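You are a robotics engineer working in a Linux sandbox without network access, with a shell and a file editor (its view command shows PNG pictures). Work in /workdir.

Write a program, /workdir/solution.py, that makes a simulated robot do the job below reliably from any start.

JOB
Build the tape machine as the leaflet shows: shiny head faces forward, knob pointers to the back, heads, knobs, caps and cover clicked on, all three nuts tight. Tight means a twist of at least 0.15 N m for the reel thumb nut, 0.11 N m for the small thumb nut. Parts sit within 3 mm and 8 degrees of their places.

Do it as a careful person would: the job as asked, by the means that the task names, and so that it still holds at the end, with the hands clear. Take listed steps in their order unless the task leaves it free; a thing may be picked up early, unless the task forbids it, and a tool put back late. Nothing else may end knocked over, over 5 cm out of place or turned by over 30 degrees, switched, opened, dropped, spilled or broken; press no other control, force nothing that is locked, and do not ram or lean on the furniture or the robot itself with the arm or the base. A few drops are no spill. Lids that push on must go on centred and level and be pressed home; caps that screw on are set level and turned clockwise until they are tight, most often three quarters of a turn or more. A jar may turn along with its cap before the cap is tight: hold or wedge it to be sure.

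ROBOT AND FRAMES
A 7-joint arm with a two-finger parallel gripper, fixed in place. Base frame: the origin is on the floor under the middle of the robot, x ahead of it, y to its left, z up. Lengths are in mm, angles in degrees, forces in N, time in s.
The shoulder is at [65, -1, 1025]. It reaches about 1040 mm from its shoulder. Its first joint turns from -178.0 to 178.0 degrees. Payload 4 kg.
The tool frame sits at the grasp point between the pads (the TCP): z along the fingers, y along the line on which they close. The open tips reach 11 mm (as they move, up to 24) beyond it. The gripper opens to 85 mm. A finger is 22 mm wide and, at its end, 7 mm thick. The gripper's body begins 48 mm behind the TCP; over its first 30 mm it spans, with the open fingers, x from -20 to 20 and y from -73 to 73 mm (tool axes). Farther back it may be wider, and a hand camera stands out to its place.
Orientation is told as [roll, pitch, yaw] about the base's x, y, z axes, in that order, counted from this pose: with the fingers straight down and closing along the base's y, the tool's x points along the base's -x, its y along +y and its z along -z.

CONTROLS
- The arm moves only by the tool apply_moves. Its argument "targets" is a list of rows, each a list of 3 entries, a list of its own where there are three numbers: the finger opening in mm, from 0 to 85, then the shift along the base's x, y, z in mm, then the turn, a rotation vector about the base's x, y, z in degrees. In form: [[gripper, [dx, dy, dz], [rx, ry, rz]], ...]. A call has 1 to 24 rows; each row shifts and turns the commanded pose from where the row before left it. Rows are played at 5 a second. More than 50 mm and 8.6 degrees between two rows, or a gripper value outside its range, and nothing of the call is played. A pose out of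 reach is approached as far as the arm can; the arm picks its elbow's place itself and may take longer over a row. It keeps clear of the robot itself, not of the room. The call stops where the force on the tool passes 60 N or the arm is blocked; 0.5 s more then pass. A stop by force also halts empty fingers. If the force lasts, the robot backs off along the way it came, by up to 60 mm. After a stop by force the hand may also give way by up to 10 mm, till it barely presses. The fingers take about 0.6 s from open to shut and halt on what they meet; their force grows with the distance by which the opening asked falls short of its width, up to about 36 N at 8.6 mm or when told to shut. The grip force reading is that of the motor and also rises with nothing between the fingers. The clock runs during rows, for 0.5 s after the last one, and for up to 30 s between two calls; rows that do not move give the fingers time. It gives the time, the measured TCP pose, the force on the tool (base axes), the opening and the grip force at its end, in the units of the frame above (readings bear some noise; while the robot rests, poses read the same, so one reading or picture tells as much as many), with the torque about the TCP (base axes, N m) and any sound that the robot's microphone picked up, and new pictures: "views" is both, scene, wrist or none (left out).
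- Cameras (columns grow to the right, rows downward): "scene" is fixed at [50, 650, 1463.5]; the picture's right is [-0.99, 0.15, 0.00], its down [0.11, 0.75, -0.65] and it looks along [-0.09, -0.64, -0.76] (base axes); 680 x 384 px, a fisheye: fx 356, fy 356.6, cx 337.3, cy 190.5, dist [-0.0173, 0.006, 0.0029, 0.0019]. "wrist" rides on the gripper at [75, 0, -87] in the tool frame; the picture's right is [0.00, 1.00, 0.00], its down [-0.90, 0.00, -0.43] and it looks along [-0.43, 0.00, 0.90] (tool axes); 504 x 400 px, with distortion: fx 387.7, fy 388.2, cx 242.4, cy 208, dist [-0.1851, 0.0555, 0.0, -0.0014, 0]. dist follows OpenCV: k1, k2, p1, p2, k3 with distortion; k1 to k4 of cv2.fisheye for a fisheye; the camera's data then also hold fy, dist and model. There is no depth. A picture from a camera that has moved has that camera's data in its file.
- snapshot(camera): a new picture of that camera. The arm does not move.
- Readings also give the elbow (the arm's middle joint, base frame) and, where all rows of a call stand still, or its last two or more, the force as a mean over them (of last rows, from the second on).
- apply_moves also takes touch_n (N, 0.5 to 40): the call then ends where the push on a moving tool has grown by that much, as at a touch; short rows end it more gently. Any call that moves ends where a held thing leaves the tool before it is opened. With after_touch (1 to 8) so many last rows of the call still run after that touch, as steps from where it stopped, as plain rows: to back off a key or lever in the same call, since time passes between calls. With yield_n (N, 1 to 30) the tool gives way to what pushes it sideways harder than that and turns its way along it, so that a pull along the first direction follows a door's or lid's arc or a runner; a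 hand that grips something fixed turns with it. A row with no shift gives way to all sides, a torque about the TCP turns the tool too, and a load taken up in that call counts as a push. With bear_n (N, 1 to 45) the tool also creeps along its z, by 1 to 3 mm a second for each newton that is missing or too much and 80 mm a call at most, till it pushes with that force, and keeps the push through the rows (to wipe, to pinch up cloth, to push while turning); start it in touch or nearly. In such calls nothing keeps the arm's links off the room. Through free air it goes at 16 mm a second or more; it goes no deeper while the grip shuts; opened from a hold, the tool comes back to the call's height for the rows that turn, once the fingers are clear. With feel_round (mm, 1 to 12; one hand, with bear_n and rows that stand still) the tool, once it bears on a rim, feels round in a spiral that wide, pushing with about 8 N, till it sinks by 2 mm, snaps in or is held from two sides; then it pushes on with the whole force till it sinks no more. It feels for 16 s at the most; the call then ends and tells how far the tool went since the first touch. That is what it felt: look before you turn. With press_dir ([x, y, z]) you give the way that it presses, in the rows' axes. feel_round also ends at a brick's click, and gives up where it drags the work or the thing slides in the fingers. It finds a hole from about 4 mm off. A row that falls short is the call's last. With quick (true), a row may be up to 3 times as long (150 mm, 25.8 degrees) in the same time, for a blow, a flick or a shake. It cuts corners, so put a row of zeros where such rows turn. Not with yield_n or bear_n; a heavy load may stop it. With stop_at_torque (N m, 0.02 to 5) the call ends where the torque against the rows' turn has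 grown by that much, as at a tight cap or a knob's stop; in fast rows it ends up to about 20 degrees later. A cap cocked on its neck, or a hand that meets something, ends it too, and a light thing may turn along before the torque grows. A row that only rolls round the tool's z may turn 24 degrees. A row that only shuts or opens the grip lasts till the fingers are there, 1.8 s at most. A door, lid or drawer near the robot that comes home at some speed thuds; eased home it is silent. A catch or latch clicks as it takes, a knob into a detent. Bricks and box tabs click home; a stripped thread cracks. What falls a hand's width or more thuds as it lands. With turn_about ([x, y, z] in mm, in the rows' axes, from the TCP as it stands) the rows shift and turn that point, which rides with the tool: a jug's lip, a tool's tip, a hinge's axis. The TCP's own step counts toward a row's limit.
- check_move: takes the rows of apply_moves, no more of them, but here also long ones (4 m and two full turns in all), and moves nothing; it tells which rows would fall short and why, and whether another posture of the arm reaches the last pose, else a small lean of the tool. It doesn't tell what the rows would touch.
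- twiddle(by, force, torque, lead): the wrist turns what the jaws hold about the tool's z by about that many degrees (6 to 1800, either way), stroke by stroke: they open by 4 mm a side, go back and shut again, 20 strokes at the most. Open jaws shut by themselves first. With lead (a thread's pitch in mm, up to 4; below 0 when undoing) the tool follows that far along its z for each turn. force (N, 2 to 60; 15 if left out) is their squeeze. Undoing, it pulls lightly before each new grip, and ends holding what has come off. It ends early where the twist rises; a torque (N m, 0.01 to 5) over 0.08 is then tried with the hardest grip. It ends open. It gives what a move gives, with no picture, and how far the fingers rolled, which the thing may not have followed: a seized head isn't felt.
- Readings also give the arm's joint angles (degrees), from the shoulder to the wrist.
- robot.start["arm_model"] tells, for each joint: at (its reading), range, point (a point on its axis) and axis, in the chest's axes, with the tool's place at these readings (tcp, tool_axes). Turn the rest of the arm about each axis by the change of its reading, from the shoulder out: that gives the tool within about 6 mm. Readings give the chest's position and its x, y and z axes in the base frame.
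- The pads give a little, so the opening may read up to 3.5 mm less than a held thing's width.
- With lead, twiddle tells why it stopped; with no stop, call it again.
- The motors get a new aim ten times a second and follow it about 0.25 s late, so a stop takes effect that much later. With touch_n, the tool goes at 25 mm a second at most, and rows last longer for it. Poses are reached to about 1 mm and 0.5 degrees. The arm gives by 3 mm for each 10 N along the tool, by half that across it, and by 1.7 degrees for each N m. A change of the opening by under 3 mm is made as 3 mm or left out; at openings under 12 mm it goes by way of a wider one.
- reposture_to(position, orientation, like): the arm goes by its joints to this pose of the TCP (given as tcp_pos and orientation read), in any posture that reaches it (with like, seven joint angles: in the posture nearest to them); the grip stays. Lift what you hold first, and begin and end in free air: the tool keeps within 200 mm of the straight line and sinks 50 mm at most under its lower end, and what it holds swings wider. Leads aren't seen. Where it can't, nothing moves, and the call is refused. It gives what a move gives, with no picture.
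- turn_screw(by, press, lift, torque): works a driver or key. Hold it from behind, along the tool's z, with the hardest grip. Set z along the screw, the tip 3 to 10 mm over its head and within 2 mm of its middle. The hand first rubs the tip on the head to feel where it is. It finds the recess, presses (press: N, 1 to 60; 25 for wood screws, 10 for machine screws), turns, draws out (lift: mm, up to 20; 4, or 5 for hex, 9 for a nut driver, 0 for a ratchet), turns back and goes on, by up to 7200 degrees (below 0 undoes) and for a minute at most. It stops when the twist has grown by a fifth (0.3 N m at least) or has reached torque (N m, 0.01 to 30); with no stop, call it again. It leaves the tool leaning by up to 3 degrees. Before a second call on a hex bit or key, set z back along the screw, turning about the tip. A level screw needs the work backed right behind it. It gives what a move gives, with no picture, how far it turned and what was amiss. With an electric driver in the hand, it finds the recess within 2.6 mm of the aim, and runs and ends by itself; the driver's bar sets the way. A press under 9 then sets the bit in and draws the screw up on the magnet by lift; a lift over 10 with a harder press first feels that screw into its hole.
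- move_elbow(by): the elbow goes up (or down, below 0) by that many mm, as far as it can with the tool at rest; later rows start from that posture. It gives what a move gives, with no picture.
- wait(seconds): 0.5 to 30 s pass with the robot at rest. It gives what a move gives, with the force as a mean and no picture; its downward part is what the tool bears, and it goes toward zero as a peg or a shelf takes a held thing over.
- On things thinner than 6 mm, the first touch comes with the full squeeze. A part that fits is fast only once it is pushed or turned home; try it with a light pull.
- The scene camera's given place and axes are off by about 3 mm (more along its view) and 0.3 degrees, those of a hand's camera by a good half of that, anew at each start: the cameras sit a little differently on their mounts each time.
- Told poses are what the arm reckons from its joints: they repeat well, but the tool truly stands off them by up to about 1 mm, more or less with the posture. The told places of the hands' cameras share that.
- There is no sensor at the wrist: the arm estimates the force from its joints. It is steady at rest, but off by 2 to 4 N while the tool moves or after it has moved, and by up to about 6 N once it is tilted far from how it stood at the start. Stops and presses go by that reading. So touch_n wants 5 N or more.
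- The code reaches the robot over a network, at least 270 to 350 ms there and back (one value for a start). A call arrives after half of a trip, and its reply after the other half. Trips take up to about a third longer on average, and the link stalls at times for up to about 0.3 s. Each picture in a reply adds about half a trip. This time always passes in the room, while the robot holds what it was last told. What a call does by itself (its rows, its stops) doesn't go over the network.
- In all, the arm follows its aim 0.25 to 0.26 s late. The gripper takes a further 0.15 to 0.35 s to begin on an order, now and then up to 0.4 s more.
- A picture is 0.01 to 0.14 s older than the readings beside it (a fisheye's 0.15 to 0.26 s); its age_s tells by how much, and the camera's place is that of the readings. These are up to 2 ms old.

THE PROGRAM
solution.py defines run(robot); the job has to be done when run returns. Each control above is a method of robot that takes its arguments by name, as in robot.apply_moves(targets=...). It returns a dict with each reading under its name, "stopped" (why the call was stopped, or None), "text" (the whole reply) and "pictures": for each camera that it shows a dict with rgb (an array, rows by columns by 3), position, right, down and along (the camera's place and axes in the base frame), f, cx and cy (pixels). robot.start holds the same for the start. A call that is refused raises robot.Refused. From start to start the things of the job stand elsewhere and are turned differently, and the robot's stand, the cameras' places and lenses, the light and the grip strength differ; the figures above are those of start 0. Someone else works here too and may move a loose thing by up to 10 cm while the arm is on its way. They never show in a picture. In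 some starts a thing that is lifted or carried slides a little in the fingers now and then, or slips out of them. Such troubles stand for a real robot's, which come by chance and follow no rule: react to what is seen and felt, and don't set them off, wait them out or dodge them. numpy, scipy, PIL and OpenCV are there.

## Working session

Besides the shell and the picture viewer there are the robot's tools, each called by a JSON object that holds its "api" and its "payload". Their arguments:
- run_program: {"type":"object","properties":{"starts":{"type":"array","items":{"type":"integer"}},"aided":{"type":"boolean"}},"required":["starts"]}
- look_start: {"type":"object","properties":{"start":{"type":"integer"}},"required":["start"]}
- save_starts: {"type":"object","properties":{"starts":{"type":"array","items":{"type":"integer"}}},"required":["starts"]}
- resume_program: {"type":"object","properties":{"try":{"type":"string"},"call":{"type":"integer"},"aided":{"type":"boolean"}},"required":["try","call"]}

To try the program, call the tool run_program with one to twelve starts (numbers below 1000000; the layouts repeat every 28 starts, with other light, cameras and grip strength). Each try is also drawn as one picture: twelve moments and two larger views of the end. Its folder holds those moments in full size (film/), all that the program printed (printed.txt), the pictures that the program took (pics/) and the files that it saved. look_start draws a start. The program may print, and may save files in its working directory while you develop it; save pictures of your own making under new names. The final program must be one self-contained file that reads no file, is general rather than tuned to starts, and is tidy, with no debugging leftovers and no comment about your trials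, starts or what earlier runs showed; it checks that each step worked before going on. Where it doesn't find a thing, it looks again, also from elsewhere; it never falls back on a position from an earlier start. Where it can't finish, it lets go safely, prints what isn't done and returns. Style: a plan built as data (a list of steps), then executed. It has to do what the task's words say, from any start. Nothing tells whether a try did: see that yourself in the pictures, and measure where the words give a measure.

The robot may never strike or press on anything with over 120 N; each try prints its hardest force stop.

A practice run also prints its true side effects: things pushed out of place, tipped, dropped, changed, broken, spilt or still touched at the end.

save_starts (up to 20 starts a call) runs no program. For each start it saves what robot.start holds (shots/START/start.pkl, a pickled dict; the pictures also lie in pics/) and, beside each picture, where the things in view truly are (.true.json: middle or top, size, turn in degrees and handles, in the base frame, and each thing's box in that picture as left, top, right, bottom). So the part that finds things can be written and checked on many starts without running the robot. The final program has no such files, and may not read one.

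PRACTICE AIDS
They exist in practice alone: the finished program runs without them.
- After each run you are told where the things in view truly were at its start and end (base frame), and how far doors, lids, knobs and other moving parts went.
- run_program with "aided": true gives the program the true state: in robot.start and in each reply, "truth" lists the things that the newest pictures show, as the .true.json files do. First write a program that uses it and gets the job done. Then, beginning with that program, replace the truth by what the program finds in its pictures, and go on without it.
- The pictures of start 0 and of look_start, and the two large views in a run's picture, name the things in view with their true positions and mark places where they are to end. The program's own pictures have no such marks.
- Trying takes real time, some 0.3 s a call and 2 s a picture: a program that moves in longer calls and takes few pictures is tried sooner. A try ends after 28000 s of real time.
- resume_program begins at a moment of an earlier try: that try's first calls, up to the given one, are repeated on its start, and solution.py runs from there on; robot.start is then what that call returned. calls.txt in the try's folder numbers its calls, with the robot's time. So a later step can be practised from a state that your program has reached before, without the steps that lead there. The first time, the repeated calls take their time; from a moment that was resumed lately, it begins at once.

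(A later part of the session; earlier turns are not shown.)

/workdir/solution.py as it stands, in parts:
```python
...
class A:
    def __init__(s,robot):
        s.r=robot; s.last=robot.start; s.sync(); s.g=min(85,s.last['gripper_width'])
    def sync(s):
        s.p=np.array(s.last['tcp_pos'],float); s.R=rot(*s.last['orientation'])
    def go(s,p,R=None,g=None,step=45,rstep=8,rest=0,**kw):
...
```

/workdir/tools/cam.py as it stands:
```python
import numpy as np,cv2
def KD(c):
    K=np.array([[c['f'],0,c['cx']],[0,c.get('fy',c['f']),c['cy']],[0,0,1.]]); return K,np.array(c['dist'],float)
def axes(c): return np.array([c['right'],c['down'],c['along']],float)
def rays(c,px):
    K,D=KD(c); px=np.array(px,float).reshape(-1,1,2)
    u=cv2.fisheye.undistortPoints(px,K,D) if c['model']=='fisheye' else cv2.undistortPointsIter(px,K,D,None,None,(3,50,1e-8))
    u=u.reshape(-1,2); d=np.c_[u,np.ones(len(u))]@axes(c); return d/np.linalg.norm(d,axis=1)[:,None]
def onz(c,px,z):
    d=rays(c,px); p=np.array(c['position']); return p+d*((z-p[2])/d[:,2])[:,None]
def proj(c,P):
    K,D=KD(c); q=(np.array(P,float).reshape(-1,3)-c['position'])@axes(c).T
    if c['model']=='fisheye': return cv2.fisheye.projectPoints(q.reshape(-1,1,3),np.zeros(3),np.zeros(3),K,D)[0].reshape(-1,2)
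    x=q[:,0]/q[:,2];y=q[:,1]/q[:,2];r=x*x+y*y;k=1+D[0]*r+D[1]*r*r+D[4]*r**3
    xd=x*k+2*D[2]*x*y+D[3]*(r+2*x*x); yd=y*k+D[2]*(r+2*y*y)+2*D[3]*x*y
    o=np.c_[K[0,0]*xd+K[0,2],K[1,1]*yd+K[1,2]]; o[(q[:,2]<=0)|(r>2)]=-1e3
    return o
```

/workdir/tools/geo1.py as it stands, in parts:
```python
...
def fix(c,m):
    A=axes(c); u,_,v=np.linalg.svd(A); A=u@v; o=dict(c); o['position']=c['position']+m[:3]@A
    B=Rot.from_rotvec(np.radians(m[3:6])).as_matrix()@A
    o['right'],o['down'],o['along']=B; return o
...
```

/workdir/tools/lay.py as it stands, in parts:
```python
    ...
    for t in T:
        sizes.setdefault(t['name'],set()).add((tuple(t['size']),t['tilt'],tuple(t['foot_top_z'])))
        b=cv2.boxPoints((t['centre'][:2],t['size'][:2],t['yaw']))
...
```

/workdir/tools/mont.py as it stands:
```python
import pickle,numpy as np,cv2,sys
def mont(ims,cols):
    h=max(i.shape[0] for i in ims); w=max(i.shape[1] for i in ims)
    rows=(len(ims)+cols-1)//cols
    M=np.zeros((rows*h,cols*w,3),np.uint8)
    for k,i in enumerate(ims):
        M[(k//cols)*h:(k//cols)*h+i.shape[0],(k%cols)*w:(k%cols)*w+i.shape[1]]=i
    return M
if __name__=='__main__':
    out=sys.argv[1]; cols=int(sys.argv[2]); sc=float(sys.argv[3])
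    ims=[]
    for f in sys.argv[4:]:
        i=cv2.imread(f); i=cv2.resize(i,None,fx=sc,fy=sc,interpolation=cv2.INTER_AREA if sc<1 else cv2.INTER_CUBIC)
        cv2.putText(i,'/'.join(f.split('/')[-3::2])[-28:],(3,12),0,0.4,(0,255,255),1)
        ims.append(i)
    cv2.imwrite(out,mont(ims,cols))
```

View /workdir/v/a.jpg

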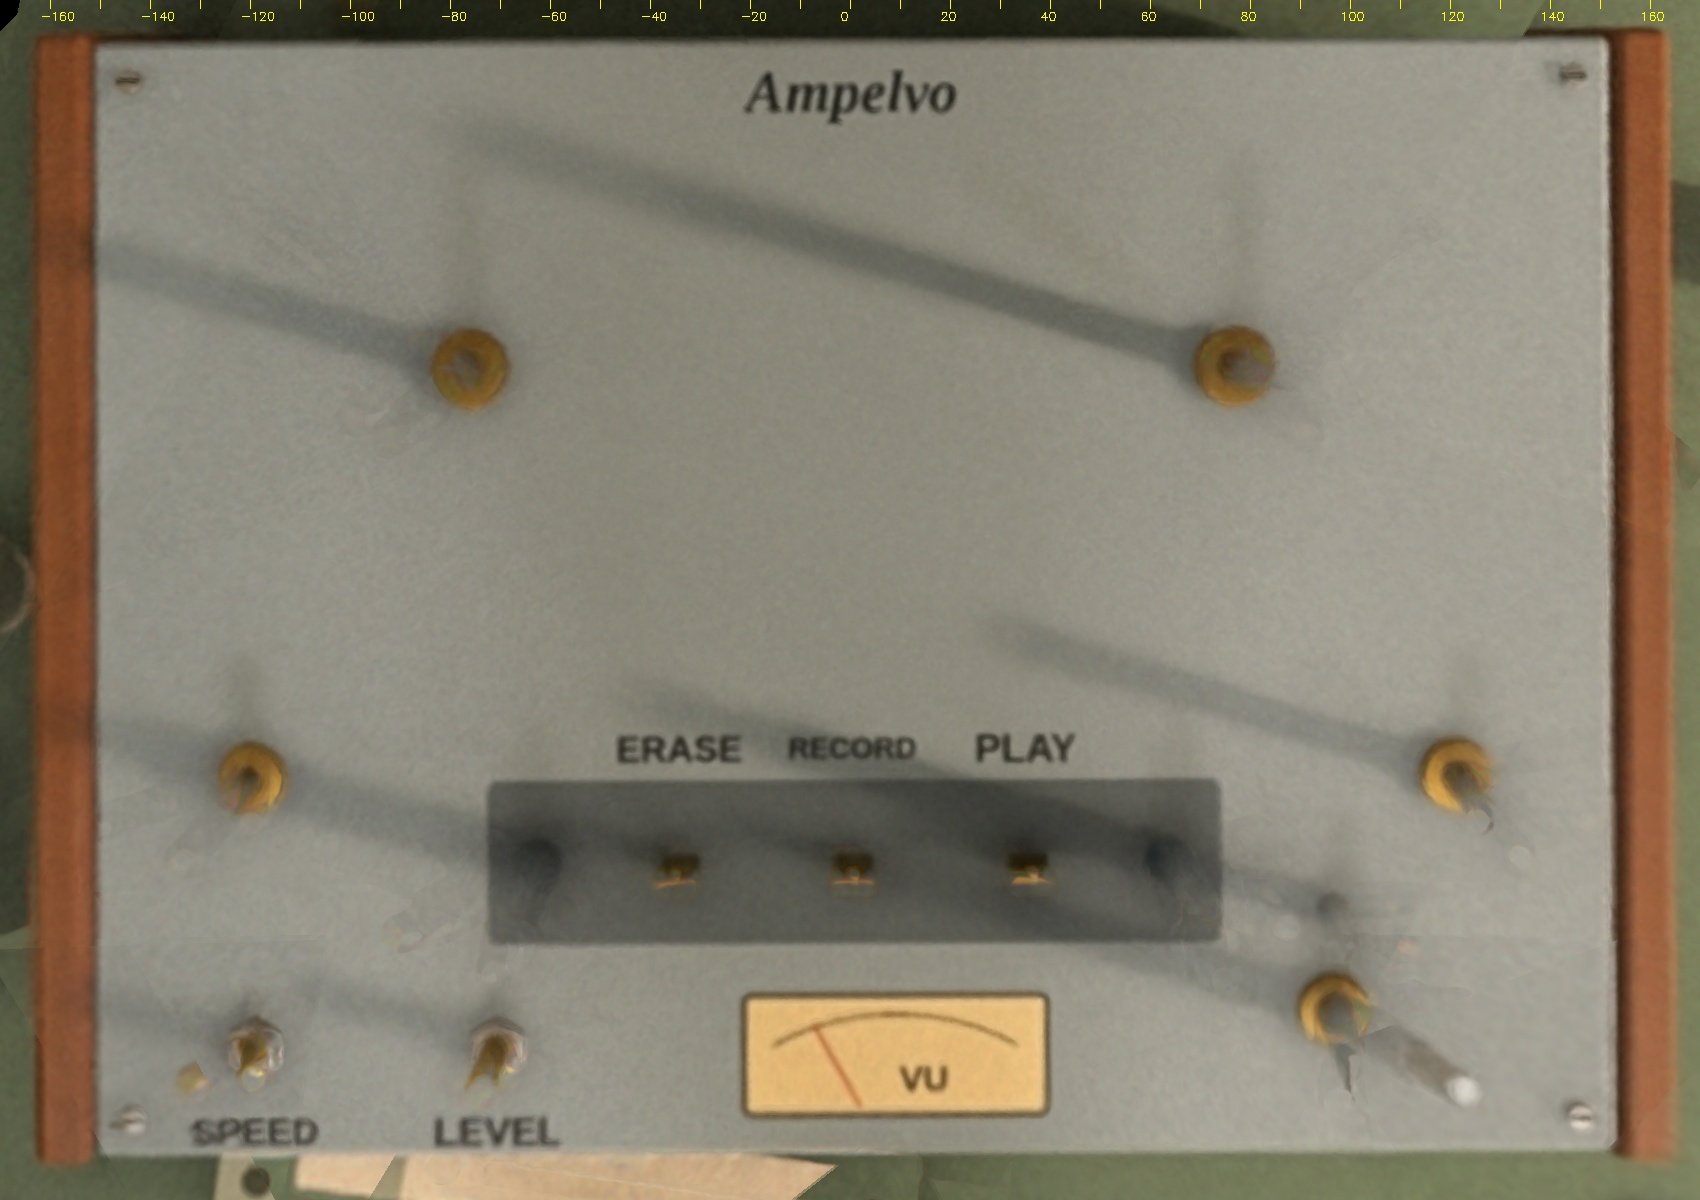

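```bash
cd /workdir; cat > tools/geo2.py <<'E'
import pickle,cv2,numpy as np,sys,json,glob
sys.path.insert(0,'tools')
from cam import *
from geo1 import fix,log
from scipy.optimize import least_squares
from scipy.ndimage import map_coordinates, gaussian_filter1d
C=[r['pictures']['wrist'] for tag,r in log if tag!='grip']
for n in (19,21,22,23,25,26,27,29,30,31,33,34):
    c=json.load(open('runs/004_start11/pics/%03d_wrist.json'%n)); c['position']=np.array(c['position']); c['rgb']=cv2.imread('runs/004_start11/pics/%03d_wrist.png'%n)[...,::-1]; C.append(c)
G=dict(dx=150,dy=110,px=72.5,py0=-68,py1=-36,vx0=-21.2,vx1=37.2,vy0=-101.2,vy1=-78.8,sx=76,sy=46,sr=7.8,wz=2,gx=120,gy=-35,gr=7,qx=95,qy=-82,qr=7)
L=np.array([1,1,1.])/3; Y=np.array([.7,.3,-1.]); B=np.array([-1,0,1.])
def model(g):
    P=[];Nn=[];K=[];I=[]
    def line(a,b,n,k,m,i):
        t=np.linspace(.05,.95,m)[:,None]; P.append(np.c_[np.array(a)*(1-t)+np.array(b)*t,np.zeros(m)]); Nn.append(np.tile([*n,0],(m,1))); K.append(np.tile(k,(m,1))); I.extend([i]*m)
    def rect(x0,x1,y0,y1,k,mx,my,i):
        line((x0,y0),(x1,y0),(0,-1),k,mx,i);line((x0,y1),(x1,y1),(0,1),k,mx,i);line((x0,y0),(x0,y1),(-1,0),k,my,i+1);line((x1,y0),(x1,y1),(1,0),k,my,i+1)
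    def circ(x,y,r):
        a=np.arange(16)*np.pi/8; n=np.c_[np.cos(a),np.sin(a),0*a]; P.append(n*r+[x,y,g['wz']]);Nn.append(n);K.append(np.tile(Y,(16,1))); I.extend([6]*16)
    rect(-g['dx'],g['dx'],-g['dy'],g['dy'],L,30,20,0); rect(-g['px'],g['px'],g['py0'],g['py1'],-L,24,6,2); rect(g['vx0'],g['vx1'],g['vy0'],g['vy1'],L,16,8,4)
    for s in(-1,1): circ(s*g['sx'],g['sy'],g['sr']); circ(s*g['gx'],g['gy'],g['gr'])
    circ(g['qx'],g['qy'],g['qr'])
    return np.vstack(P),np.vstack(Nn),np.vstack(K),np.array(I)
def world(P,q):
    a=np.radians(q[3]);R=np.array([[np.cos(a),-np.sin(a),0],[np.sin(a),np.cos(a),0],[0,0,1]]); return P@R.T+q[:3]
keys=list(G)
def cam(c,x,i):
    o=fix(c,x[:6]+x[40+6*i:46+6*i]); o['f']=c['f']*(1+x[10]/100);o['fy']=c['fy']*(1+x[10]/100);o['cx']=c['cx']+x[11];o['cy']=c['cy']+x[12]; o['dist']=np.array(c['dist'])+[x[13]/100,0,0,0,0]; return o
if __name__=='__main__':
  P,N,K,I=model(G)
  C=[c for c in C if (lambda u:((u[:,0]>0)&(u[:,0]<504)&(u[:,1]>0)&(u[:,1]<400)).sum()>150)(proj(c,world(P,[455,-30,792,-90])))]
  print(len(C))
  x=np.zeros(40+6*len(C)); x[0]=1.5; x[6:10]=[455,-30,792,-89.7]; x[14:14+len(G)]=list(G.values())
  IM=[cv2.GaussianBlur(c['rgb'].astype(np.float32),(0,0),.7) for c in C]
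  for it,(reach,pv) in enumerate(((7,0),(4,0),(3,1),(2,1),(2,1))):
    P,N,K,I=model(dict(zip(keys,x[14:]))); obs=[]
    for i,c in enumerate(C):
        cc=cam(c,x,i); u=proj(cc,world(P,x[6:10])); T=np.c_[-N[:,1],N[:,0],0*N[:,0]]
        t=proj(cc,world(P+.1*T,x[6:10]))-u; n=np.c_[-t[:,1],t[:,0]]; n/=np.linalg.norm(n,axis=1)[:,None]+1e-9
        ok=(u[:,0]>8)&(u[:,0]<496)&(u[:,1]>8)&(u[:,1]<392)&~((u[:,1]>255)&((u[:,0]<118)|(u[:,0]>350)))
        s=np.arange(-reach,reach+.01,.1); q=u[:,None]+s[None,:,None]*n[:,None]
        v=cv2.remap(IM[i],q.astype(np.float32),None,cv2.INTER_LINEAR); v=(v*K[:,None]).sum(2)
        d=-gaussian_filter1d(v,5,axis=1,order=1,mode='nearest')*10; j=d.argmax(1); ok&=(d.max(1)>4)&(j>3)&(j<len(s)-4)
        obs.append((ok,(u+s[j][:,None]*n)[ok],n[ok]))
    free=np.r_[0:14+len(G)] if it>1 else np.r_[0:10]
    if pv: free=np.r_[free,40:len(x)]
    def res(z,full=False):
        y=x.copy(); y[free]=z; P=world(model(dict(zip(keys,y[14:])))[0],y[6:10])
        o=[((proj(cam(c,y,i),P[ok])-e)*n).sum(1)/.3 for i,(c,(ok,e,n)) in enumerate(zip(C,obs))]
        if full: return o
        o=np.concatenate(o); o=np.sign(o)*np.sqrt(np.log1p(o*o))
        return np.r_[o,(y[40:].reshape(-1,6)/[.3,.3,.3,.05,.05,.05]).ravel()]
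    x[free]=least_squares(res,x[free],max_nfev=12).x
    o=res(x[free],True); print(it,'med',np.median(np.abs(np.concatenate(o)))*.3,x[:14].round(2))
  print({k:round(v,2) for k,v in zip(keys,x[14:].tolist())}); print(x[40:].reshape(-1,6).std(0).round(3))
  ii=np.concatenate([I[ok] for ok,_,_ in obs]); oo=np.concatenate(o)*.3
  print([(k,round(np.median(np.abs(oo[ii==k])),2)) for k in range(7)])
  pickle.dump(([cam(c,x,i) for i,c in enumerate(C)],x),open('dev/cal11.pkl','wb'))
E
time python3 tools/geo2.py 2>&1 | tail -20
```

```text
18
0 med 0.4485034360380529 [ 2.7100e+00 -6.7000e-01 -4.0400e+00  1.1000e-01 -9.0000e-02 -8.0000e-02
  4.5506e+02 -3.0800e+01  7.9784e+02 -9.0100e+01  0.0000e+00  0.0000e+00
  0.0000e+00  0.0000e+00]
1 med 0.3865825900281936 [ 2.7000e+00 -7.4000e-01 -4.2000e+00  1.4000e-01 -1.0000e-01 -9.0000e-02
  4.5507e+02 -3.0830e+01  7.9806e+02 -9.0110e+01  0.0000e+00  0.0000e+00
  0.0000e+00  0.0000e+00]
2 med 0.15255638939679164 [ 2.6600e+00 -3.1000e-01 -2.1600e+00 -5.0000e-02  4.0000e-02  1.0000e-02
  4.5536e+02 -3.0600e+01  7.9848e+02 -8.9970e+01 -1.0000e+00 -1.1500e+00
 -7.2000e-01  3.2000e-01]
3 med 0.1308995243005835 [ 2.6200e+00 -4.1000e-01 -2.2500e+00 -5.0000e-02  4.0000e-02  2.0000e-02
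  4.5535e+02 -3.0600e+01  7.9840e+02 -8.9970e+01 -9.0000e-01 -1.1600e+00
 -8.8000e-01  2.9000e-01]
4 med 0.11059046126685194 [ 2.6000e+00 -4.1000e-01 -2.2100e+00 -6.0000e-02  3.0000e-02  1.0000e-02
  4.5535e+02 -3.0600e+01  7.9839e+02 -8.9970e+01 -9.0000e-01 -1.1700e+00
 -9.2000e-01  2.5000e-01]
{'dx': 149.87, 'dy': 110.13, 'px': 72.46, 'py0': -68.38, 'py1': -36.04, 'vx0': -21.22, 'vx1': 37.26, 'vy0': -101.55, 'vy1': -79.3, 'sx': 75.38, 'sy': 45.35, 'sr': 7.9, 'wz': 1.53, 'gx': 118.66, 'gy': -35.08, 'gr': 6.87, 'qx': 94.34, 'qy': -81.34, 'qr': 6.92}
[0.181 0.134 0.211 0.03  0.041 0.031]
[(0, np.float64(0.2)), (1, np.float64(0.21)), (2, np.float64(0.1)), (3, np.float64(0.12)), (4, np.float64(0.11)), (5, np.float64(0.1)), (6, np.float64(0.19))]
real	0m16.092s
user	0m22.364s
sys	0m0.515s
```

```bash
cd /workdir
cat > tools/geo3.py <<'E'
import pickle,cv2,numpy as np,sys
sys.path.insert(0,'tools')
from cam import *
from mont import mont
from geo2 import cam,log,world
from geo1 import T
Cs,x=pickle.load(open('dev/cal11.pkl','rb')); x0=x.copy(); x0[40:]=0
P=[t for t in T if t['size'][0]<200 and t['centre'][2]<=760]
V=[cam(r['pictures']['wrist'],x0,0) for tag,r in log if tag.startswith('part')]
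def samp(c,Q):
    u=proj(c,Q.reshape(-1,3)).astype(np.float32).reshape(*Q.shape[:2],2); return cv2.remap(np.ascontiguousarray(c['rgb'][...,::-1]),u,None,cv2.INTER_CUBIC)
def ticks(im,h,st,n):
    for v in np.arange(-(h//st)*st,h,st):
        p=int(round((v+h)/(2*h)*n)); cv2.line(im,(p,0),(p,8),(0,255,255)); cv2.line(im,(0,p),(8,p),(0,255,255))
        for w in np.arange(-(h//st)*st,h,st): cv2.circle(im,(p,int(round((w+h)/(2*h)*n))),1,(255,255,0),-1)
ims=[];seen=set()
for k,t in enumerate(P):
    if t['name'] in seen: continue
    seen.add(t['name'])
    h=16 if t['size'][0]<40 else 32 if t['size'][0]<60 else 64 if t['size'][0]<110 else 80; n=320
    X,Y=np.meshgrid(np.arange(n)*2*h/n-h,h-np.arange(n)*2*h/n)
    Q=world(np.stack([X,Y,0*X],-1),np.array([*t['centre'][:2],t['foot_top_z'][1],t['yaw']]))
    im=samp(V[2*k+1],Q); ticks(im,h,5 if h<20 else 10,n); cv2.putText(im,t['name'],(12,315),0,.5,(0,255,255)); ims.append(im)
cv2.imwrite('v/a.jpg',mont(ims,5))
ims=[]
for (px,py),idx in (((-75.4,45.3),-6),((75.4,45.3),-2),((-118.6,-35.1),-6),((94.4,-81.4),-2),((-62.3,-52.2),-4),((62.3,-52.2),-2),((0,-52.2),-4),((-34.2,-52.2),-4),((-118.6,-88.4),-6),((-70.4,-88.4),-6)):
    w=world(np.array([px,py,15.]),x[6:10]); best=None
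    for c in Cs:
        u=proj(c,w)[0]; d=c['position']-w
        if 20<u[0]<480 and 20<u[1]<370 and not(u[1]>240 and (u[0]<125 or u[0]>345)):
            s=np.hypot(*d[:2])/d.dot(d)
            if best is None or s>best[0]: best=(s,c,d)
    _,c,d=best; e=np.array([-d[1],d[0],0]); e/=np.linalg.norm(e)
    X,Z=np.meshgrid(np.arange(-12,12,.125),np.arange(55,-8,-.125))
    im=samp(c,w+X[...,None]*e+(Z[...,None]-15)*[0,0,1])
    for z in range(0,55,5):
        cv2.line(im,(0,(55-z)*8),(40,(55-z)*8),(0,255,255)); cv2.putText(im,str(z),(0,(55-z)*8-2),0,.4,(0,255,255)); cv2.circle(im,(96,(55-z)*8),1,(0,0,255),-1)
    ims.append(im)
cv2.imwrite('v/b.jpg',mont(ims,10))
E
python3 tools/geo3.py
```

```text
(no output)
```

View /workdir/v/a.jpg

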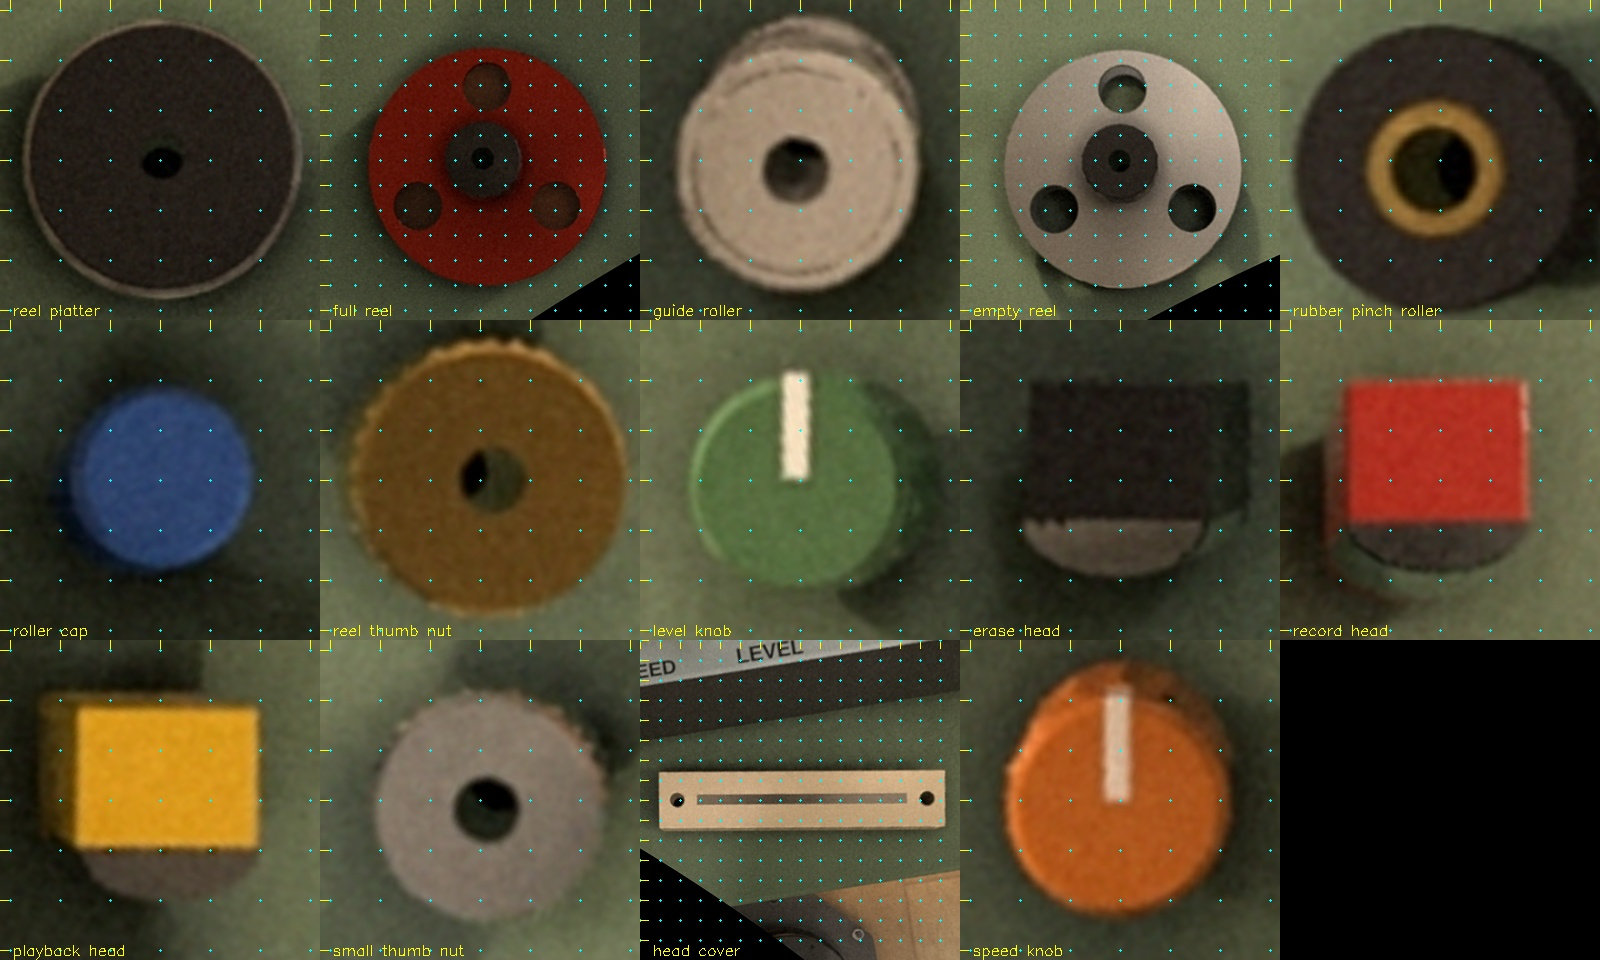

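View /workdir/v/b.jpg

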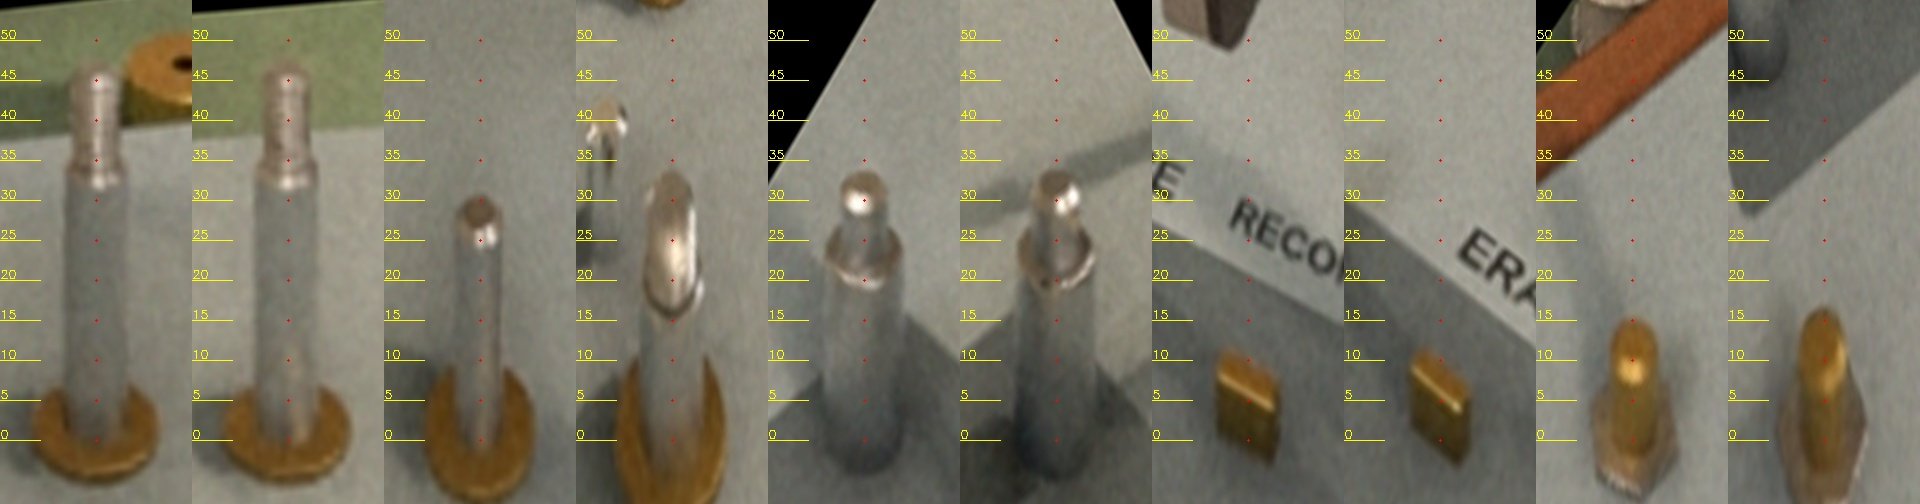

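```bash
cd /workdir
mkdir -p src; cat > src/10_head.py <<'E'
"""Builds the tape machine from its kit, in the order of the leaflet.

Lengths are in mm, angles in degrees, forces in N. A pose is a 4 x 4 matrix.
The hand's frame sits at the TCP: z points back along the fingers, y along the
line on which they close, and the hand camera stands on its -x side.
The deck's frame sits in the middle of the chassis' top: x right, y to the back.
A part's frame sits in the middle of its foot.
"""
from dataclasses import dataclass, field

import cv2
import numpy as np
from scipy.ndimage import gaussian_filter1d
from scipy.optimize import least_squares
from scipy.spatial.transform import Rotation


# ---------------------------------------------------------------- geometry

def pose(x=0.0, y=0.0, z=0.0, yaw=0.0, pitch=0.0, roll=0.0):
    matrix = np.eye(4)
    matrix[:3, :3] = Rotation.from_euler("xyz", [roll, pitch, yaw], degrees=True).as_matrix()
    matrix[:3, 3] = x, y, z
    return matrix


def place_of(frame):
    return frame[:3, 3]


def yaw_of(frame):
    return np.degrees(np.arctan2(-frame[0, 1], frame[1, 1]))


def inverse(frame):
    return np.linalg.inv(frame)


def carry(frame, points):
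    """Takes points given in a frame into that frame's parent."""
    return np.asarray(points, float) @ frame[:3, :3].T + frame[:3, 3]


def raised(frame, height):
    return pose(z=height) @ frame


def wrap(angle):
    return (angle + 180.0) % 360.0 - 180.0


def length(vectors):
    return np.linalg.norm(vectors, axis=-1)


def gap(a, b):
    """The level distance between two poses."""
    return length(a[:2, 3] - b[:2, 3])


def turn_between(a, b):
    return Rotation.from_matrix(b[:3, :3] @ a[:3, :3].T).as_rotvec(degrees=True)


def grid(*axes):
    return np.stack(np.meshgrid(*axes, indexing="ij"), -1).reshape(-1, len(axes)).astype(float)


def span(half, step):
    count = int(round(half / step))
    return np.arange(-count, count + 1) * step


# An outline has a row for each of its points: the place, the outward normal,
# and how the colour inside differs from that outside.
ANY = (0.0, 0.0, 0.0)
LIGHTER = (0.58, 0.58, 0.58)
DARKER = (-0.58, -0.58, -0.58)
YELLOWER = (0.56, 0.24, -0.8)
BLUER = (-0.7, 0.0, 0.7)


def circle(radius, z, tint=ANY, x=0.0, y=0.0, count=36):
    angle = np.arange(count) * 2 * np.pi / count
    normal = np.c_[np.cos(angle), np.sin(angle), np.zeros(count)]
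    return np.c_[normal * radius + (x, y, z), normal, np.tile(tint, (count, 1))]


def rectangle(left, right, front, back, z, tint=ANY, step=1.5):
    corners = np.array([(left, front, z), (right, front, z), (right, back, z), (left, back, z)], float)
    sides = []
    for a, b in zip(corners, np.roll(corners, -1, 0)):
        count = max(1, int(length(b - a) / step) - 1)
        points = np.linspace(a, b, count + 2)[1:-1]
        normal = np.cross(b - a, (0, 0, 1)) / length(b - a)
        sides.append(np.c_[points, np.tile([*normal, *tint], (count, 1))])
    return np.vstack(sides)


E
cat > src/20_kit.py <<'E'
# ---------------------------------------------------------------- the kit

BENCH_Z = 740.0
DECK_Z = BENCH_Z + 58.0


@dataclass(eq=False)
class Kind:
    name: str
    count: int
    size: tuple            # along its x, y and z
    outline: np.ndarray    # the edges that show from above
    fit: str               # "loose", "click" or "screw"
    symmetry: int = 0      # the turn after which it is the same again; 0 if round
    flats: tuple = ()      # the turns of the hand that grip it; any if empty
    hub: tuple = ()        # width and foot height of what is gripped, if not the whole part
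    torque: float = 0.0

    @property
    def height(self):
        return self.size[2]

    @property
    def radius(self):
        return max(self.size[:2]) / 2

    def width(self, turn=0.0):
        """What the fingers span when the hand is turned so against the part."""
        if self.hub:
            return self.hub[0]
        return self.size[1] if abs(np.cos(np.radians(turn))) > 0.7 else self.size[0]

    def body(self):
        """Points on the part's upper and lower rims."""
        x, y = self.size[0] / 2, self.size[1] / 2
        if self.flats:
            rims = [rectangle(-x, x, -y, y, z, step=2.0) for z in (0, self.height)]
        elif self.hub:
            rims = [circle(x, 0), circle(x, self.hub[1], count=72), circle(self.hub[0] / 2, self.height)]
        else:
            rims = [circle(x, 0), circle(x, self.height)]
        return np.vstack(rims)[:, :3]


def head(name):
    arc = circle(10.6, 18.0, y=-1.4)
    outline = np.vstack([rectangle(-9, 9, -7, 7, 20.0), arc[arc[:, 1] < -8.5]])
    return Kind(name, 1, (18, 19, 20), outline, "click", 360, (90, 270))


def knob(name):
    outline = np.vstack([circle(10.6, 17.0), rectangle(-1.3, 1.3, 0, 11, 18.0, LIGHTER, 1.0)])
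    return Kind(name, 1, (22, 22, 18), outline, "click", 360)


def reel(name):
    outline = np.vstack([circle(50.0, 14.0, count=60), circle(15.0, 24.0, count=24)])
    return Kind(name, 1, (100, 100, 24), outline, "loose", hub=(30, 14))


def ring(radius, bore, z):
    return np.vstack([circle(radius, z), circle(bore, z, DARKER, count=20)])


ERASE_HEAD = head("erase head")
RECORD_HEAD = head("record head")
PLAY_HEAD = head("playback head")
SPEED_KNOB = knob("speed knob")
LEVEL_KNOB = knob("level knob")
GUIDE_ROLLER = Kind("guide roller", 2, (24, 24, 18), ring(12.0, 3.25, 18.0), "loose")
PINCH_ROLLER = Kind("rubber pinch roller", 1, (28, 28, 18),
                    np.vstack([ring(14.0, 4.25, 18.0), circle(7.0, 18.0, LIGHTER, count=24)]), "loose")
SMALL_NUT = Kind("small thumb nut", 1, (22, 22, 13), ring(11.2, 3.25, 13.0), "screw", torque=0.11)
CAP = Kind("roller cap", 2, (18, 18, 12), circle(8.8, 12.0), "click")
COVER = Kind("head cover", 1, (142, 28, 10),
             np.vstack([rectangle(-71, 71, -14, 14, 10.0, LIGHTER, 4.0)]
                       + [circle(3.3, 10.0, DARKER, x, count=16) for x in (-62, 62)]), "click", 180, (0, 180))
PLATTER = Kind("reel platter", 2, (56, 56, 10), circle(27.0, 10.0, DARKER, count=48), "loose")
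FULL_REEL = reel("full reel")
EMPTY_REEL = reel("empty reel")
REEL_NUT = Kind("reel thumb nut", 2, (26, 26, 15), ring(13.2, 3.25, 15.0), "screw", torque=0.15)


@dataclass(eq=False)
class Step:
    panel: int       # the number of its picture in the leaflet
    kind: Kind
    seat: tuple      # where the part's foot ends, in the deck's frame
    entry: float     # the height of the tip of the post that it goes on

    def __str__(self):
        side = "" if self.kind.count == 1 else "left " if self.seat[0] < 0 else "right "
        return f"step {self.panel}, {side}{self.kind.name}"


PLAN = [
    Step(2, ERASE_HEAD, (-34, -52, 0), 8.5),
    Step(2, RECORD_HEAD, (0, -52, 0), 8.5),
    Step(2, PLAY_HEAD, (34, -52, 0), 8.5),
    Step(3, SPEED_KNOB, (-118, -88, 2), 12.5),
    Step(3, LEVEL_KNOB, (-70, -88, 2), 12.5),
    Step(4, GUIDE_ROLLER, (-118, -35, 2), 29),
    Step(4, GUIDE_ROLLER, (118, -35, 2), 29),
    Step(4, PINCH_ROLLER, (94, -81, 2), 30),
    Step(5, SMALL_NUT, (94, -81, 20), 30),
    Step(5, CAP, (-118, -35, 21), 29),
    Step(5, CAP, (118, -35, 21), 29),
    Step(6, COVER, (0, -52, 24), 32),
    Step(7, PLATTER, (-75, 45, 2), 46),
    Step(7, PLATTER, (75, 45, 2), 46),
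    Step(8, FULL_REEL, (-75, 45, 12), 46),
    Step(8, EMPTY_REEL, (75, 45, 12), 46),
    Step(9, REEL_NUT, (-75, 45, 36), 46),
    Step(9, REEL_NUT, (75, 45, 36), 46),
]
KINDS = list(dict.fromkeys(step.kind for step in PLAN))

# What stands on the bare deck: x, y, radius and height.
POSTS = [(-75, 45, 4, 46), (75, 45, 4, 46), (-118, -35, 3, 29), (118, -35, 3, 29), (94, -81, 4, 30),
         (94, -61, 3, 22), (-62, -52, 5, 32), (62, -52, 5, 32), (-118, -88, 3, 12.5), (-70, -88, 3, 12.5),
         (-34, -52, 4, 8.5), (0, -52, 4, 8.5), (34, -52, 4, 8.5)]
WASHERS = [(-75, 45, 7.9), (75, 45, 7.9), (-118, -35, 6.9), (118, -35, 6.9), (94, -81, 6.9)]
DECK_OUTLINE = np.vstack(
    [rectangle(-149.2, 149.2, -109.6, 109.6, 0, LIGHTER, 10.0),
     rectangle(-72.1, 72.1, -68.1, -35.9, 0, DARKER, 5.0),
     rectangle(-21.1, 37.1, -101.1, -78.9, 0, LIGHTER, 3.0)]
    + [circle(radius, 1.7, YELLOWER, x, y, 16) for x, y, radius in WASHERS])


E
cat > src/30_view.py <<'E'
# ---------------------------------------------------------------- pictures

def tip_depth(opening):
    """How far the finger tips reach beyond the TCP; they swing on links."""
    return 24.0 - 0.92 * (57.15 - np.sqrt(57.15 ** 2 - (opening / 2 - 4.9) ** 2))


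def finger_boxes(opening):
    """Both fingers as boxes in the hand's frame, each a pair of opposite corners."""
    y, z = opening / 2, -tip_depth(opening)
    left = np.array([[(-11, y, z), (11, y + 7.5, z + 14)],
                     [(-11, y, z + 14), (11, y + 15, z + 38)],
                     [(-19, y, z + 38), (19, y + 34, z + 56)],
                     [(-20, y, z + 56), (20, min(y + 50, 73), z + 80)]])
    return np.sort(np.vstack([left, left * (1, -1, 1)]), axis=1)


def sample(image, pixels):
    """The image's values at any array of pixel places; zero outside of it."""
    flat = pixels.reshape(-1, 2).astype(np.float32)
    rows = np.resize(flat, (-(-len(flat) // 1024), 1024, 2))
    values = cv2.remap(image, rows, None, cv2.INTER_LINEAR)
    return values.reshape(rows.size // 2, -1)[:len(flat)].reshape(pixels.shape[:-1] + image.shape[2:])


class View:
    """A picture of the hand camera.

    `lens` is shared by all views and corrects the camera's told data: its place (3),
    its axes (3), its focal length, its centre (2) and its distortion.
    """

    def __init__(self, reply, lens):
        self.told = reply["pictures"]["wrist"]
        self.lens = lens
        self.hand = pose(*reply["tcp_pos"], *reply["orientation"][::-1])
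        u, _, v = np.linalg.svd([self.told[axis] for axis in ("right", "down", "along")])
        self.axes = u @ v
        self.rgb = cv2.GaussianBlur(np.asarray(self.told["rgb"], np.float32), (0, 0), 0.7)
        self.clear = np.zeros(self.rgb.shape[:2], np.float32)
        self.clear[4:-4, 4:-4] = 1
        for low, high in finger_boxes(reply["gripper_width"]):
            self.hide(grid(*np.linspace(low, high, 4).T))

    def hide(self, points):
        """Leaves out what lies behind the convex body with these points."""
        pixels = self.project(points)
        pixels = pixels[pixels[:, 0] > -999]
        if len(pixels) > 2:
            cv2.fillConvexPoly(self.clear, cv2.convexHull(pixels.round().astype(np.int32)), 0)

    @property
    def eye(self):
        return self.told["position"] + self.lens[:3] @ self.axes

    def project(self, points, lens=None):
        lens, told = self.lens if lens is None else lens, self.told
        axes = cv2.Rodrigues(np.radians(lens[3:6]))[0] @ self.axes
        local = (points - (told["position"] + lens[:3] @ self.axes)) @ axes.T
        depth = np.maximum(local[..., 2], 1e-3)
        x, y = local[..., 0] / depth, local[..., 1] / depth
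        r2 = x * x + y * y
        k1, k2, p1, p2, k3 = told["dist"]
        bend = 1 + r2 * (k1 + lens[9] / 100 + r2 * (k2 + r2 * k3))
        zoom = 1 + lens[6] / 100
        pixels = np.stack([
            (x * bend + 2 * p1 * x * y + p2 * (r2 + 2 * x * x)) * told["f"] * zoom + told["cx"] + lens[7],
            (y * bend + 2 * p2 * x * y + p1 * (r2 + 2 * y * y)) * told["fy"] * zoom + told["cy"] + lens[8]], -1)
        pixels[r2 > 2.5] = -1000
        return pixels

    def shows(self, points):
        return sample(self.clear, self.project(points)) > 0.99

    def trace(self, outline, frame, lens=None):
        """The outline's pixels and its outward normals in the picture."""
        pixels = self.project(carry(frame, outline[:, :3]), lens)
        along = self.project(carry(frame, outline[:, :3] + 0.1 * np.cross((0, 0, 1), outline[:, 3:6])), lens) - pixels
        normals = np.c_[-along[:, 1], along[:, 0]]
        return pixels, normals / (length(normals)[:, None] + 1e-9)

    def edges(self, outline, frame, reach, lens=None):
        """The edges within `reach` pixels of an outline: which points have one, where, and its normal."""
        pixels, normals = self.trace(outline, frame, lens)
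        offsets = span(reach + 0.5, 0.1)
        across = pixels[:, None] + offsets[:, None] * normals[:, None]
        fall = -10 * gaussian_filter1d(sample(self.rgb, across), 5, axis=1, order=1, mode="nearest")
        strength = contrast(fall, outline[:, None, 6:])
        best = strength.argmax(1)
        found = ((strength.max(1) > 4) & (np.abs(offsets[best]) < reach)
                 & (sample(self.clear, across).min(1) > 0.99))
        return found, across[np.arange(len(best)), best][found], normals[found]

    def match(self, outline, frame, shifts, blur=1.0):
        """For each level shift of an outline, how well edges lie along it (0 to 1)."""
        _, normals = self.trace(outline, frame)
        pixels = self.project(carry(frame, outline[:, :3]) + np.c_[shifts, np.zeros(len(shifts))][:, None])
        across, along = normals * blur, normals[:, ::-1] * (blur, -blur)
        inside, outside = sample(self.rgb, pixels - across), sample(self.rgb, pixels + across)
        clutter = length(sample(self.rgb, pixels - along) - sample(self.rgb, pixels + along))
        strength = np.maximum(contrast(inside - outside, outline[:, 6:]) - clutter, 0)
        strength /= strength + 6 + 0.04 * length(inside + outside)
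        shown = sample(self.clear, pixels) > 0.99
        return (strength * shown).sum(1) / np.maximum(shown.sum(1), 0.6 * len(outline))

    def search(self, outline, frame, reach, step, turns=(0.0,)):
        """The best match of an outline near a pose, and its score."""
        shifts = grid(span(reach, step), span(reach, step))
        blur = max(1.0, 0.7 * step * self.told["f"] / length(self.eye - place_of(frame)))
        scores = np.array([self.match(outline, frame @ pose(yaw=turn), shifts, blur) for turn in turns])
        turn, shift = np.unravel_index(scores.argmax(), scores.shape)
        return pose(*shifts[shift]) @ frame @ pose(yaw=turns[turn]), scores.max()

    def score(self, outline, frame):
        return self.match(outline, frame, np.zeros((1, 2)))[0]


def contrast(difference, tint):
    return np.where(tint.any(-1), (difference * tint).sum(-1), length(difference))


def misfit(view, points, edges, lens=None):
    """How far points lie off their edges, with stray edges counting little."""
    found, pixels, normals = edges
    error = ((view.project(points[found], lens) - pixels) * normals).sum(1) / 0.4
    return np.sign(error) * np.sqrt(np.log1p(error * error))


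def refine(views, outline, frame, spread, reaches=(3.0, 2.0, 1.5)):
    """Draws an outline on to the edges in some views.

    `spread` tells how far each argument of pose() may be off; at zero it is held.
    """
    spread = np.array(spread, float)
    change = np.zeros(len(spread))
    for reach in reaches:
        edges = [view.edges(outline, frame @ pose(*change * spread), reach) for view in views]

        def errors(trial):
            points = carry(frame @ pose(*trial * spread), outline[:, :3])
            return np.concatenate([misfit(view, points, e) for view, e in zip(views, edges)] + [trial])

        change = least_squares(errors, change, max_nfev=15).x
    return frame @ pose(*change * spread)


def calibrate(views, deck, lens):
    """Fits the lens (in place) and the deck's pose to views of the deck from all round."""
    lens_spread = np.array([2, 2, 2, 0.2, 0.2, 0.2, 1, 1.5, 1.5, 0.5])
    arm_spread = np.array([0.2, 0.2, 0.2, 0.03, 0.03, 0.03])

    def unpack(values):
        lenses = [values[4:14] + np.r_[slack * arm_spread, np.zeros(4)] for slack in values[14:].reshape(-1, 6)]
        return deck @ pose(*values[:4]), lenses

    values = np.r_[np.zeros(4), lens, np.zeros(6 * len(views))]
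    for reach in (7.0, 4.0, 2.5, 1.5):
        frame, lenses = unpack(values)
        edges = [view.edges(DECK_OUTLINE, frame, reach, own) for view, own in zip(views, lenses)]

        def errors(trial):
            frame, lenses = unpack(trial)
            points = carry(frame, DECK_OUTLINE[:, :3])
            priors = [[(frame[2, 3] - DECK_Z) / 0.3], trial[4:14] / lens_spread, trial[14:]]
            return np.concatenate([misfit(view, points, e, own) for view, e, own in zip(views, edges, lenses)]
                                  + priors)

        values = least_squares(errors, values, max_nfev=10).x
    lens[:] = values[4:14]
    return unpack(values)[0]


E
cat > tools/t1.py <<'E'
import pickle,time
exec(''.join(open(f'src/{n}.py').read() for n in ('10_head','20_kit','30_view')))
np.set_printoptions(suppress=True,precision=2,linewidth=160)
log,T=pickle.load(open('runs/005_start11/log.pkl','rb'))
lens=np.zeros(10)
V=[View(r,lens) for tag,r in log if tag in('chassis','survey')]
d=pose(455,-30,DECK_Z,-90)
V=[v for v in V if v.shows(carry(d,DECK_OUTLINE[:,:3])).mean()>.3]
t=time.time(); d=calibrate(V,d,lens); print(len(V),time.time()-t,lens,place_of(d),yaw_of(d),[round(v.score(DECK_OUTLINE,d),2) for v in V])
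for v in V:
    e=refine([v],DECK_OUTLINE,d,(1,1,0,.3)); print(place_of(e)-place_of(d),round(yaw_of(e)-yaw_of(d),2),end=';')
print()
P=[t for t in T if t['size'][0]<200 and t['centre'][2]<=760]
W=[View(r,lens) for tag,r in log if tag.startswith('part')]
for k,t in enumerate(P):
    kind=[q for q in KINDS if q.name==t['name']][0]
    f0=pose(*t['centre'][:2],BENCH_Z,t['yaw'])@pose(y=2.5 if t['name'].endswith('head') else 0); o=[]
    for v in W[2*k:2*k+2]:
        f,s=v.search(kind.outline,f0,5,.7,np.arange(0,kind.symmetry or 1,6)); f=refine([v],kind.outline,f,(2,2,0,5*bool(kind.symmetry)))
        o+=[*(place_of(f)-place_of(f0))[:2],wrap(yaw_of(f)-t['yaw']),v.score(kind.outline,f)]
    f=refine(W[2*k:2*k+2],kind.outline,f,(2,2,3,5*bool(kind.symmetry)))
    print(t['name'].ljust(20),np.array(o),place_of(f)-place_of(f0))
E
export OMP_NUM_THREADS=1; python3 tools/t1.py
```

```text
11 2.4290378093719482 [ 2.98 -0.83 -1.46 -0.    0.11 -0.01 -0.45 -0.95 -0.84 -0.22] [455.36 -30.69 798.01] -90.03117192888992 [np.float64(0.63), np.float64(0.18), np.float64(0.59), np.float64(0.59), np.float64(0.61), np.float64(0.6), np.float64(0.58), np.float64(0.59), np.float64(0.62), np.float64(0.58), np.float64(0.54)]
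[ 0.24 -0.03  0.  ] -0.0;[ 0.44 -0.79  0.  ] 0.08;[0.35 0.01 0.  ] -0.02;[-0.36  0.05  0.  ] -0.01;[-0.24 -0.06  0.  ] -0.03;[ 0.02 -0.13  0.  ] -0.01;[-0.16  0.07  0.  ] -0.01;[-0.17 -0.01  0.  ] 0.01;[-0.05  0.02  0.  ] -0.0;[-0.04  0.08  0.  ] 0.04;[0.13 0.1  0.  ] 0.02;
reel platter         [ 0.08 -1.3   0.    0.6   0.98  0.21  0.    0.39] [ 0.99 -1.58 -2.23]
full reel            [-1.13  0.5   0.    0.64 -0.92 -0.89  0.    0.66] [-0.75 -0.81 -0.98]
guide roller         [ 0.75 -0.75  0.    0.83  0.83 -0.52  0.    0.84] [ 0.65 -0.46  0.59]
reel platter         [ 1.85 -0.74  0.    0.41  1.54 -0.92  0.    0.4 ] [ 0.48 -1.29 -3.94]
empty reel           [1.86 1.26 0.   0.77 0.86 0.62 0.   0.72] [ 0.86  0.62 -1.16]
guide roller         [ 0.59 -0.57  0.    0.84  0.91 -0.6   0.    0.85] [ 0.9  -0.42  0.57]
rubber pinch roller  [ 0.82 -0.65  0.    0.81  0.65 -0.99  0.    0.78] [ 0.61 -0.98 -0.35]
roller cap           [ 0.19  0.02  0.    0.76  0.27 -0.16  0.    0.76] [ 0.3  -0.24 -0.47]
reel thumb nut       [ 1.31 -0.53  0.    0.68  1.1  -0.66  0.    0.52] [ 1.22 -0.79 -0.46]
roller cap           [ 0.8  -0.08  0.    0.62  0.34 -0.28  0.    0.62] [ 0.01 -1.55 -2.81]
level knob           [-0.46 -0.35  0.74  0.53  0.18 -0.53 -0.94  0.59] [ 0.07 -0.62 -0.29]
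erase head           [-0.27 -0.47 -0.76  0.64  0.03 -0.1  -1.18  0.52] [-0.01 -0.13  0.04]
record head          [ 0.73  0.07  0.14  0.7   0.46 -0.21  0.4   0.68] [ 0.46 -0.47 -1.07]
playback head        [ 0.59 -0.47 -0.65  0.69  0.54 -0.51 -0.44  0.73] [ 0.61 -0.57 -0.26]
small thumb nut      [ 0.95 -0.67  0.    0.84  1.01 -0.73  0.    0.71] [ 0.95 -0.75 -0.14]
head cover           [ 0.37 -1.27  0.34  0.86  0.71 -1.03  0.35  0.83] [ 0.42 -0.78  1.12]
reel thumb nut       [ 0.38 -0.44  0.    0.72  0.88 -0.23  0.    0.58] [-0.02 -0.06  1.32]
speed knob           [ 0.37 -0.94 -3.66  0.71  0.56 -0.41 -1.04  0.69] [ 0.2  -0.45  0.97]
```

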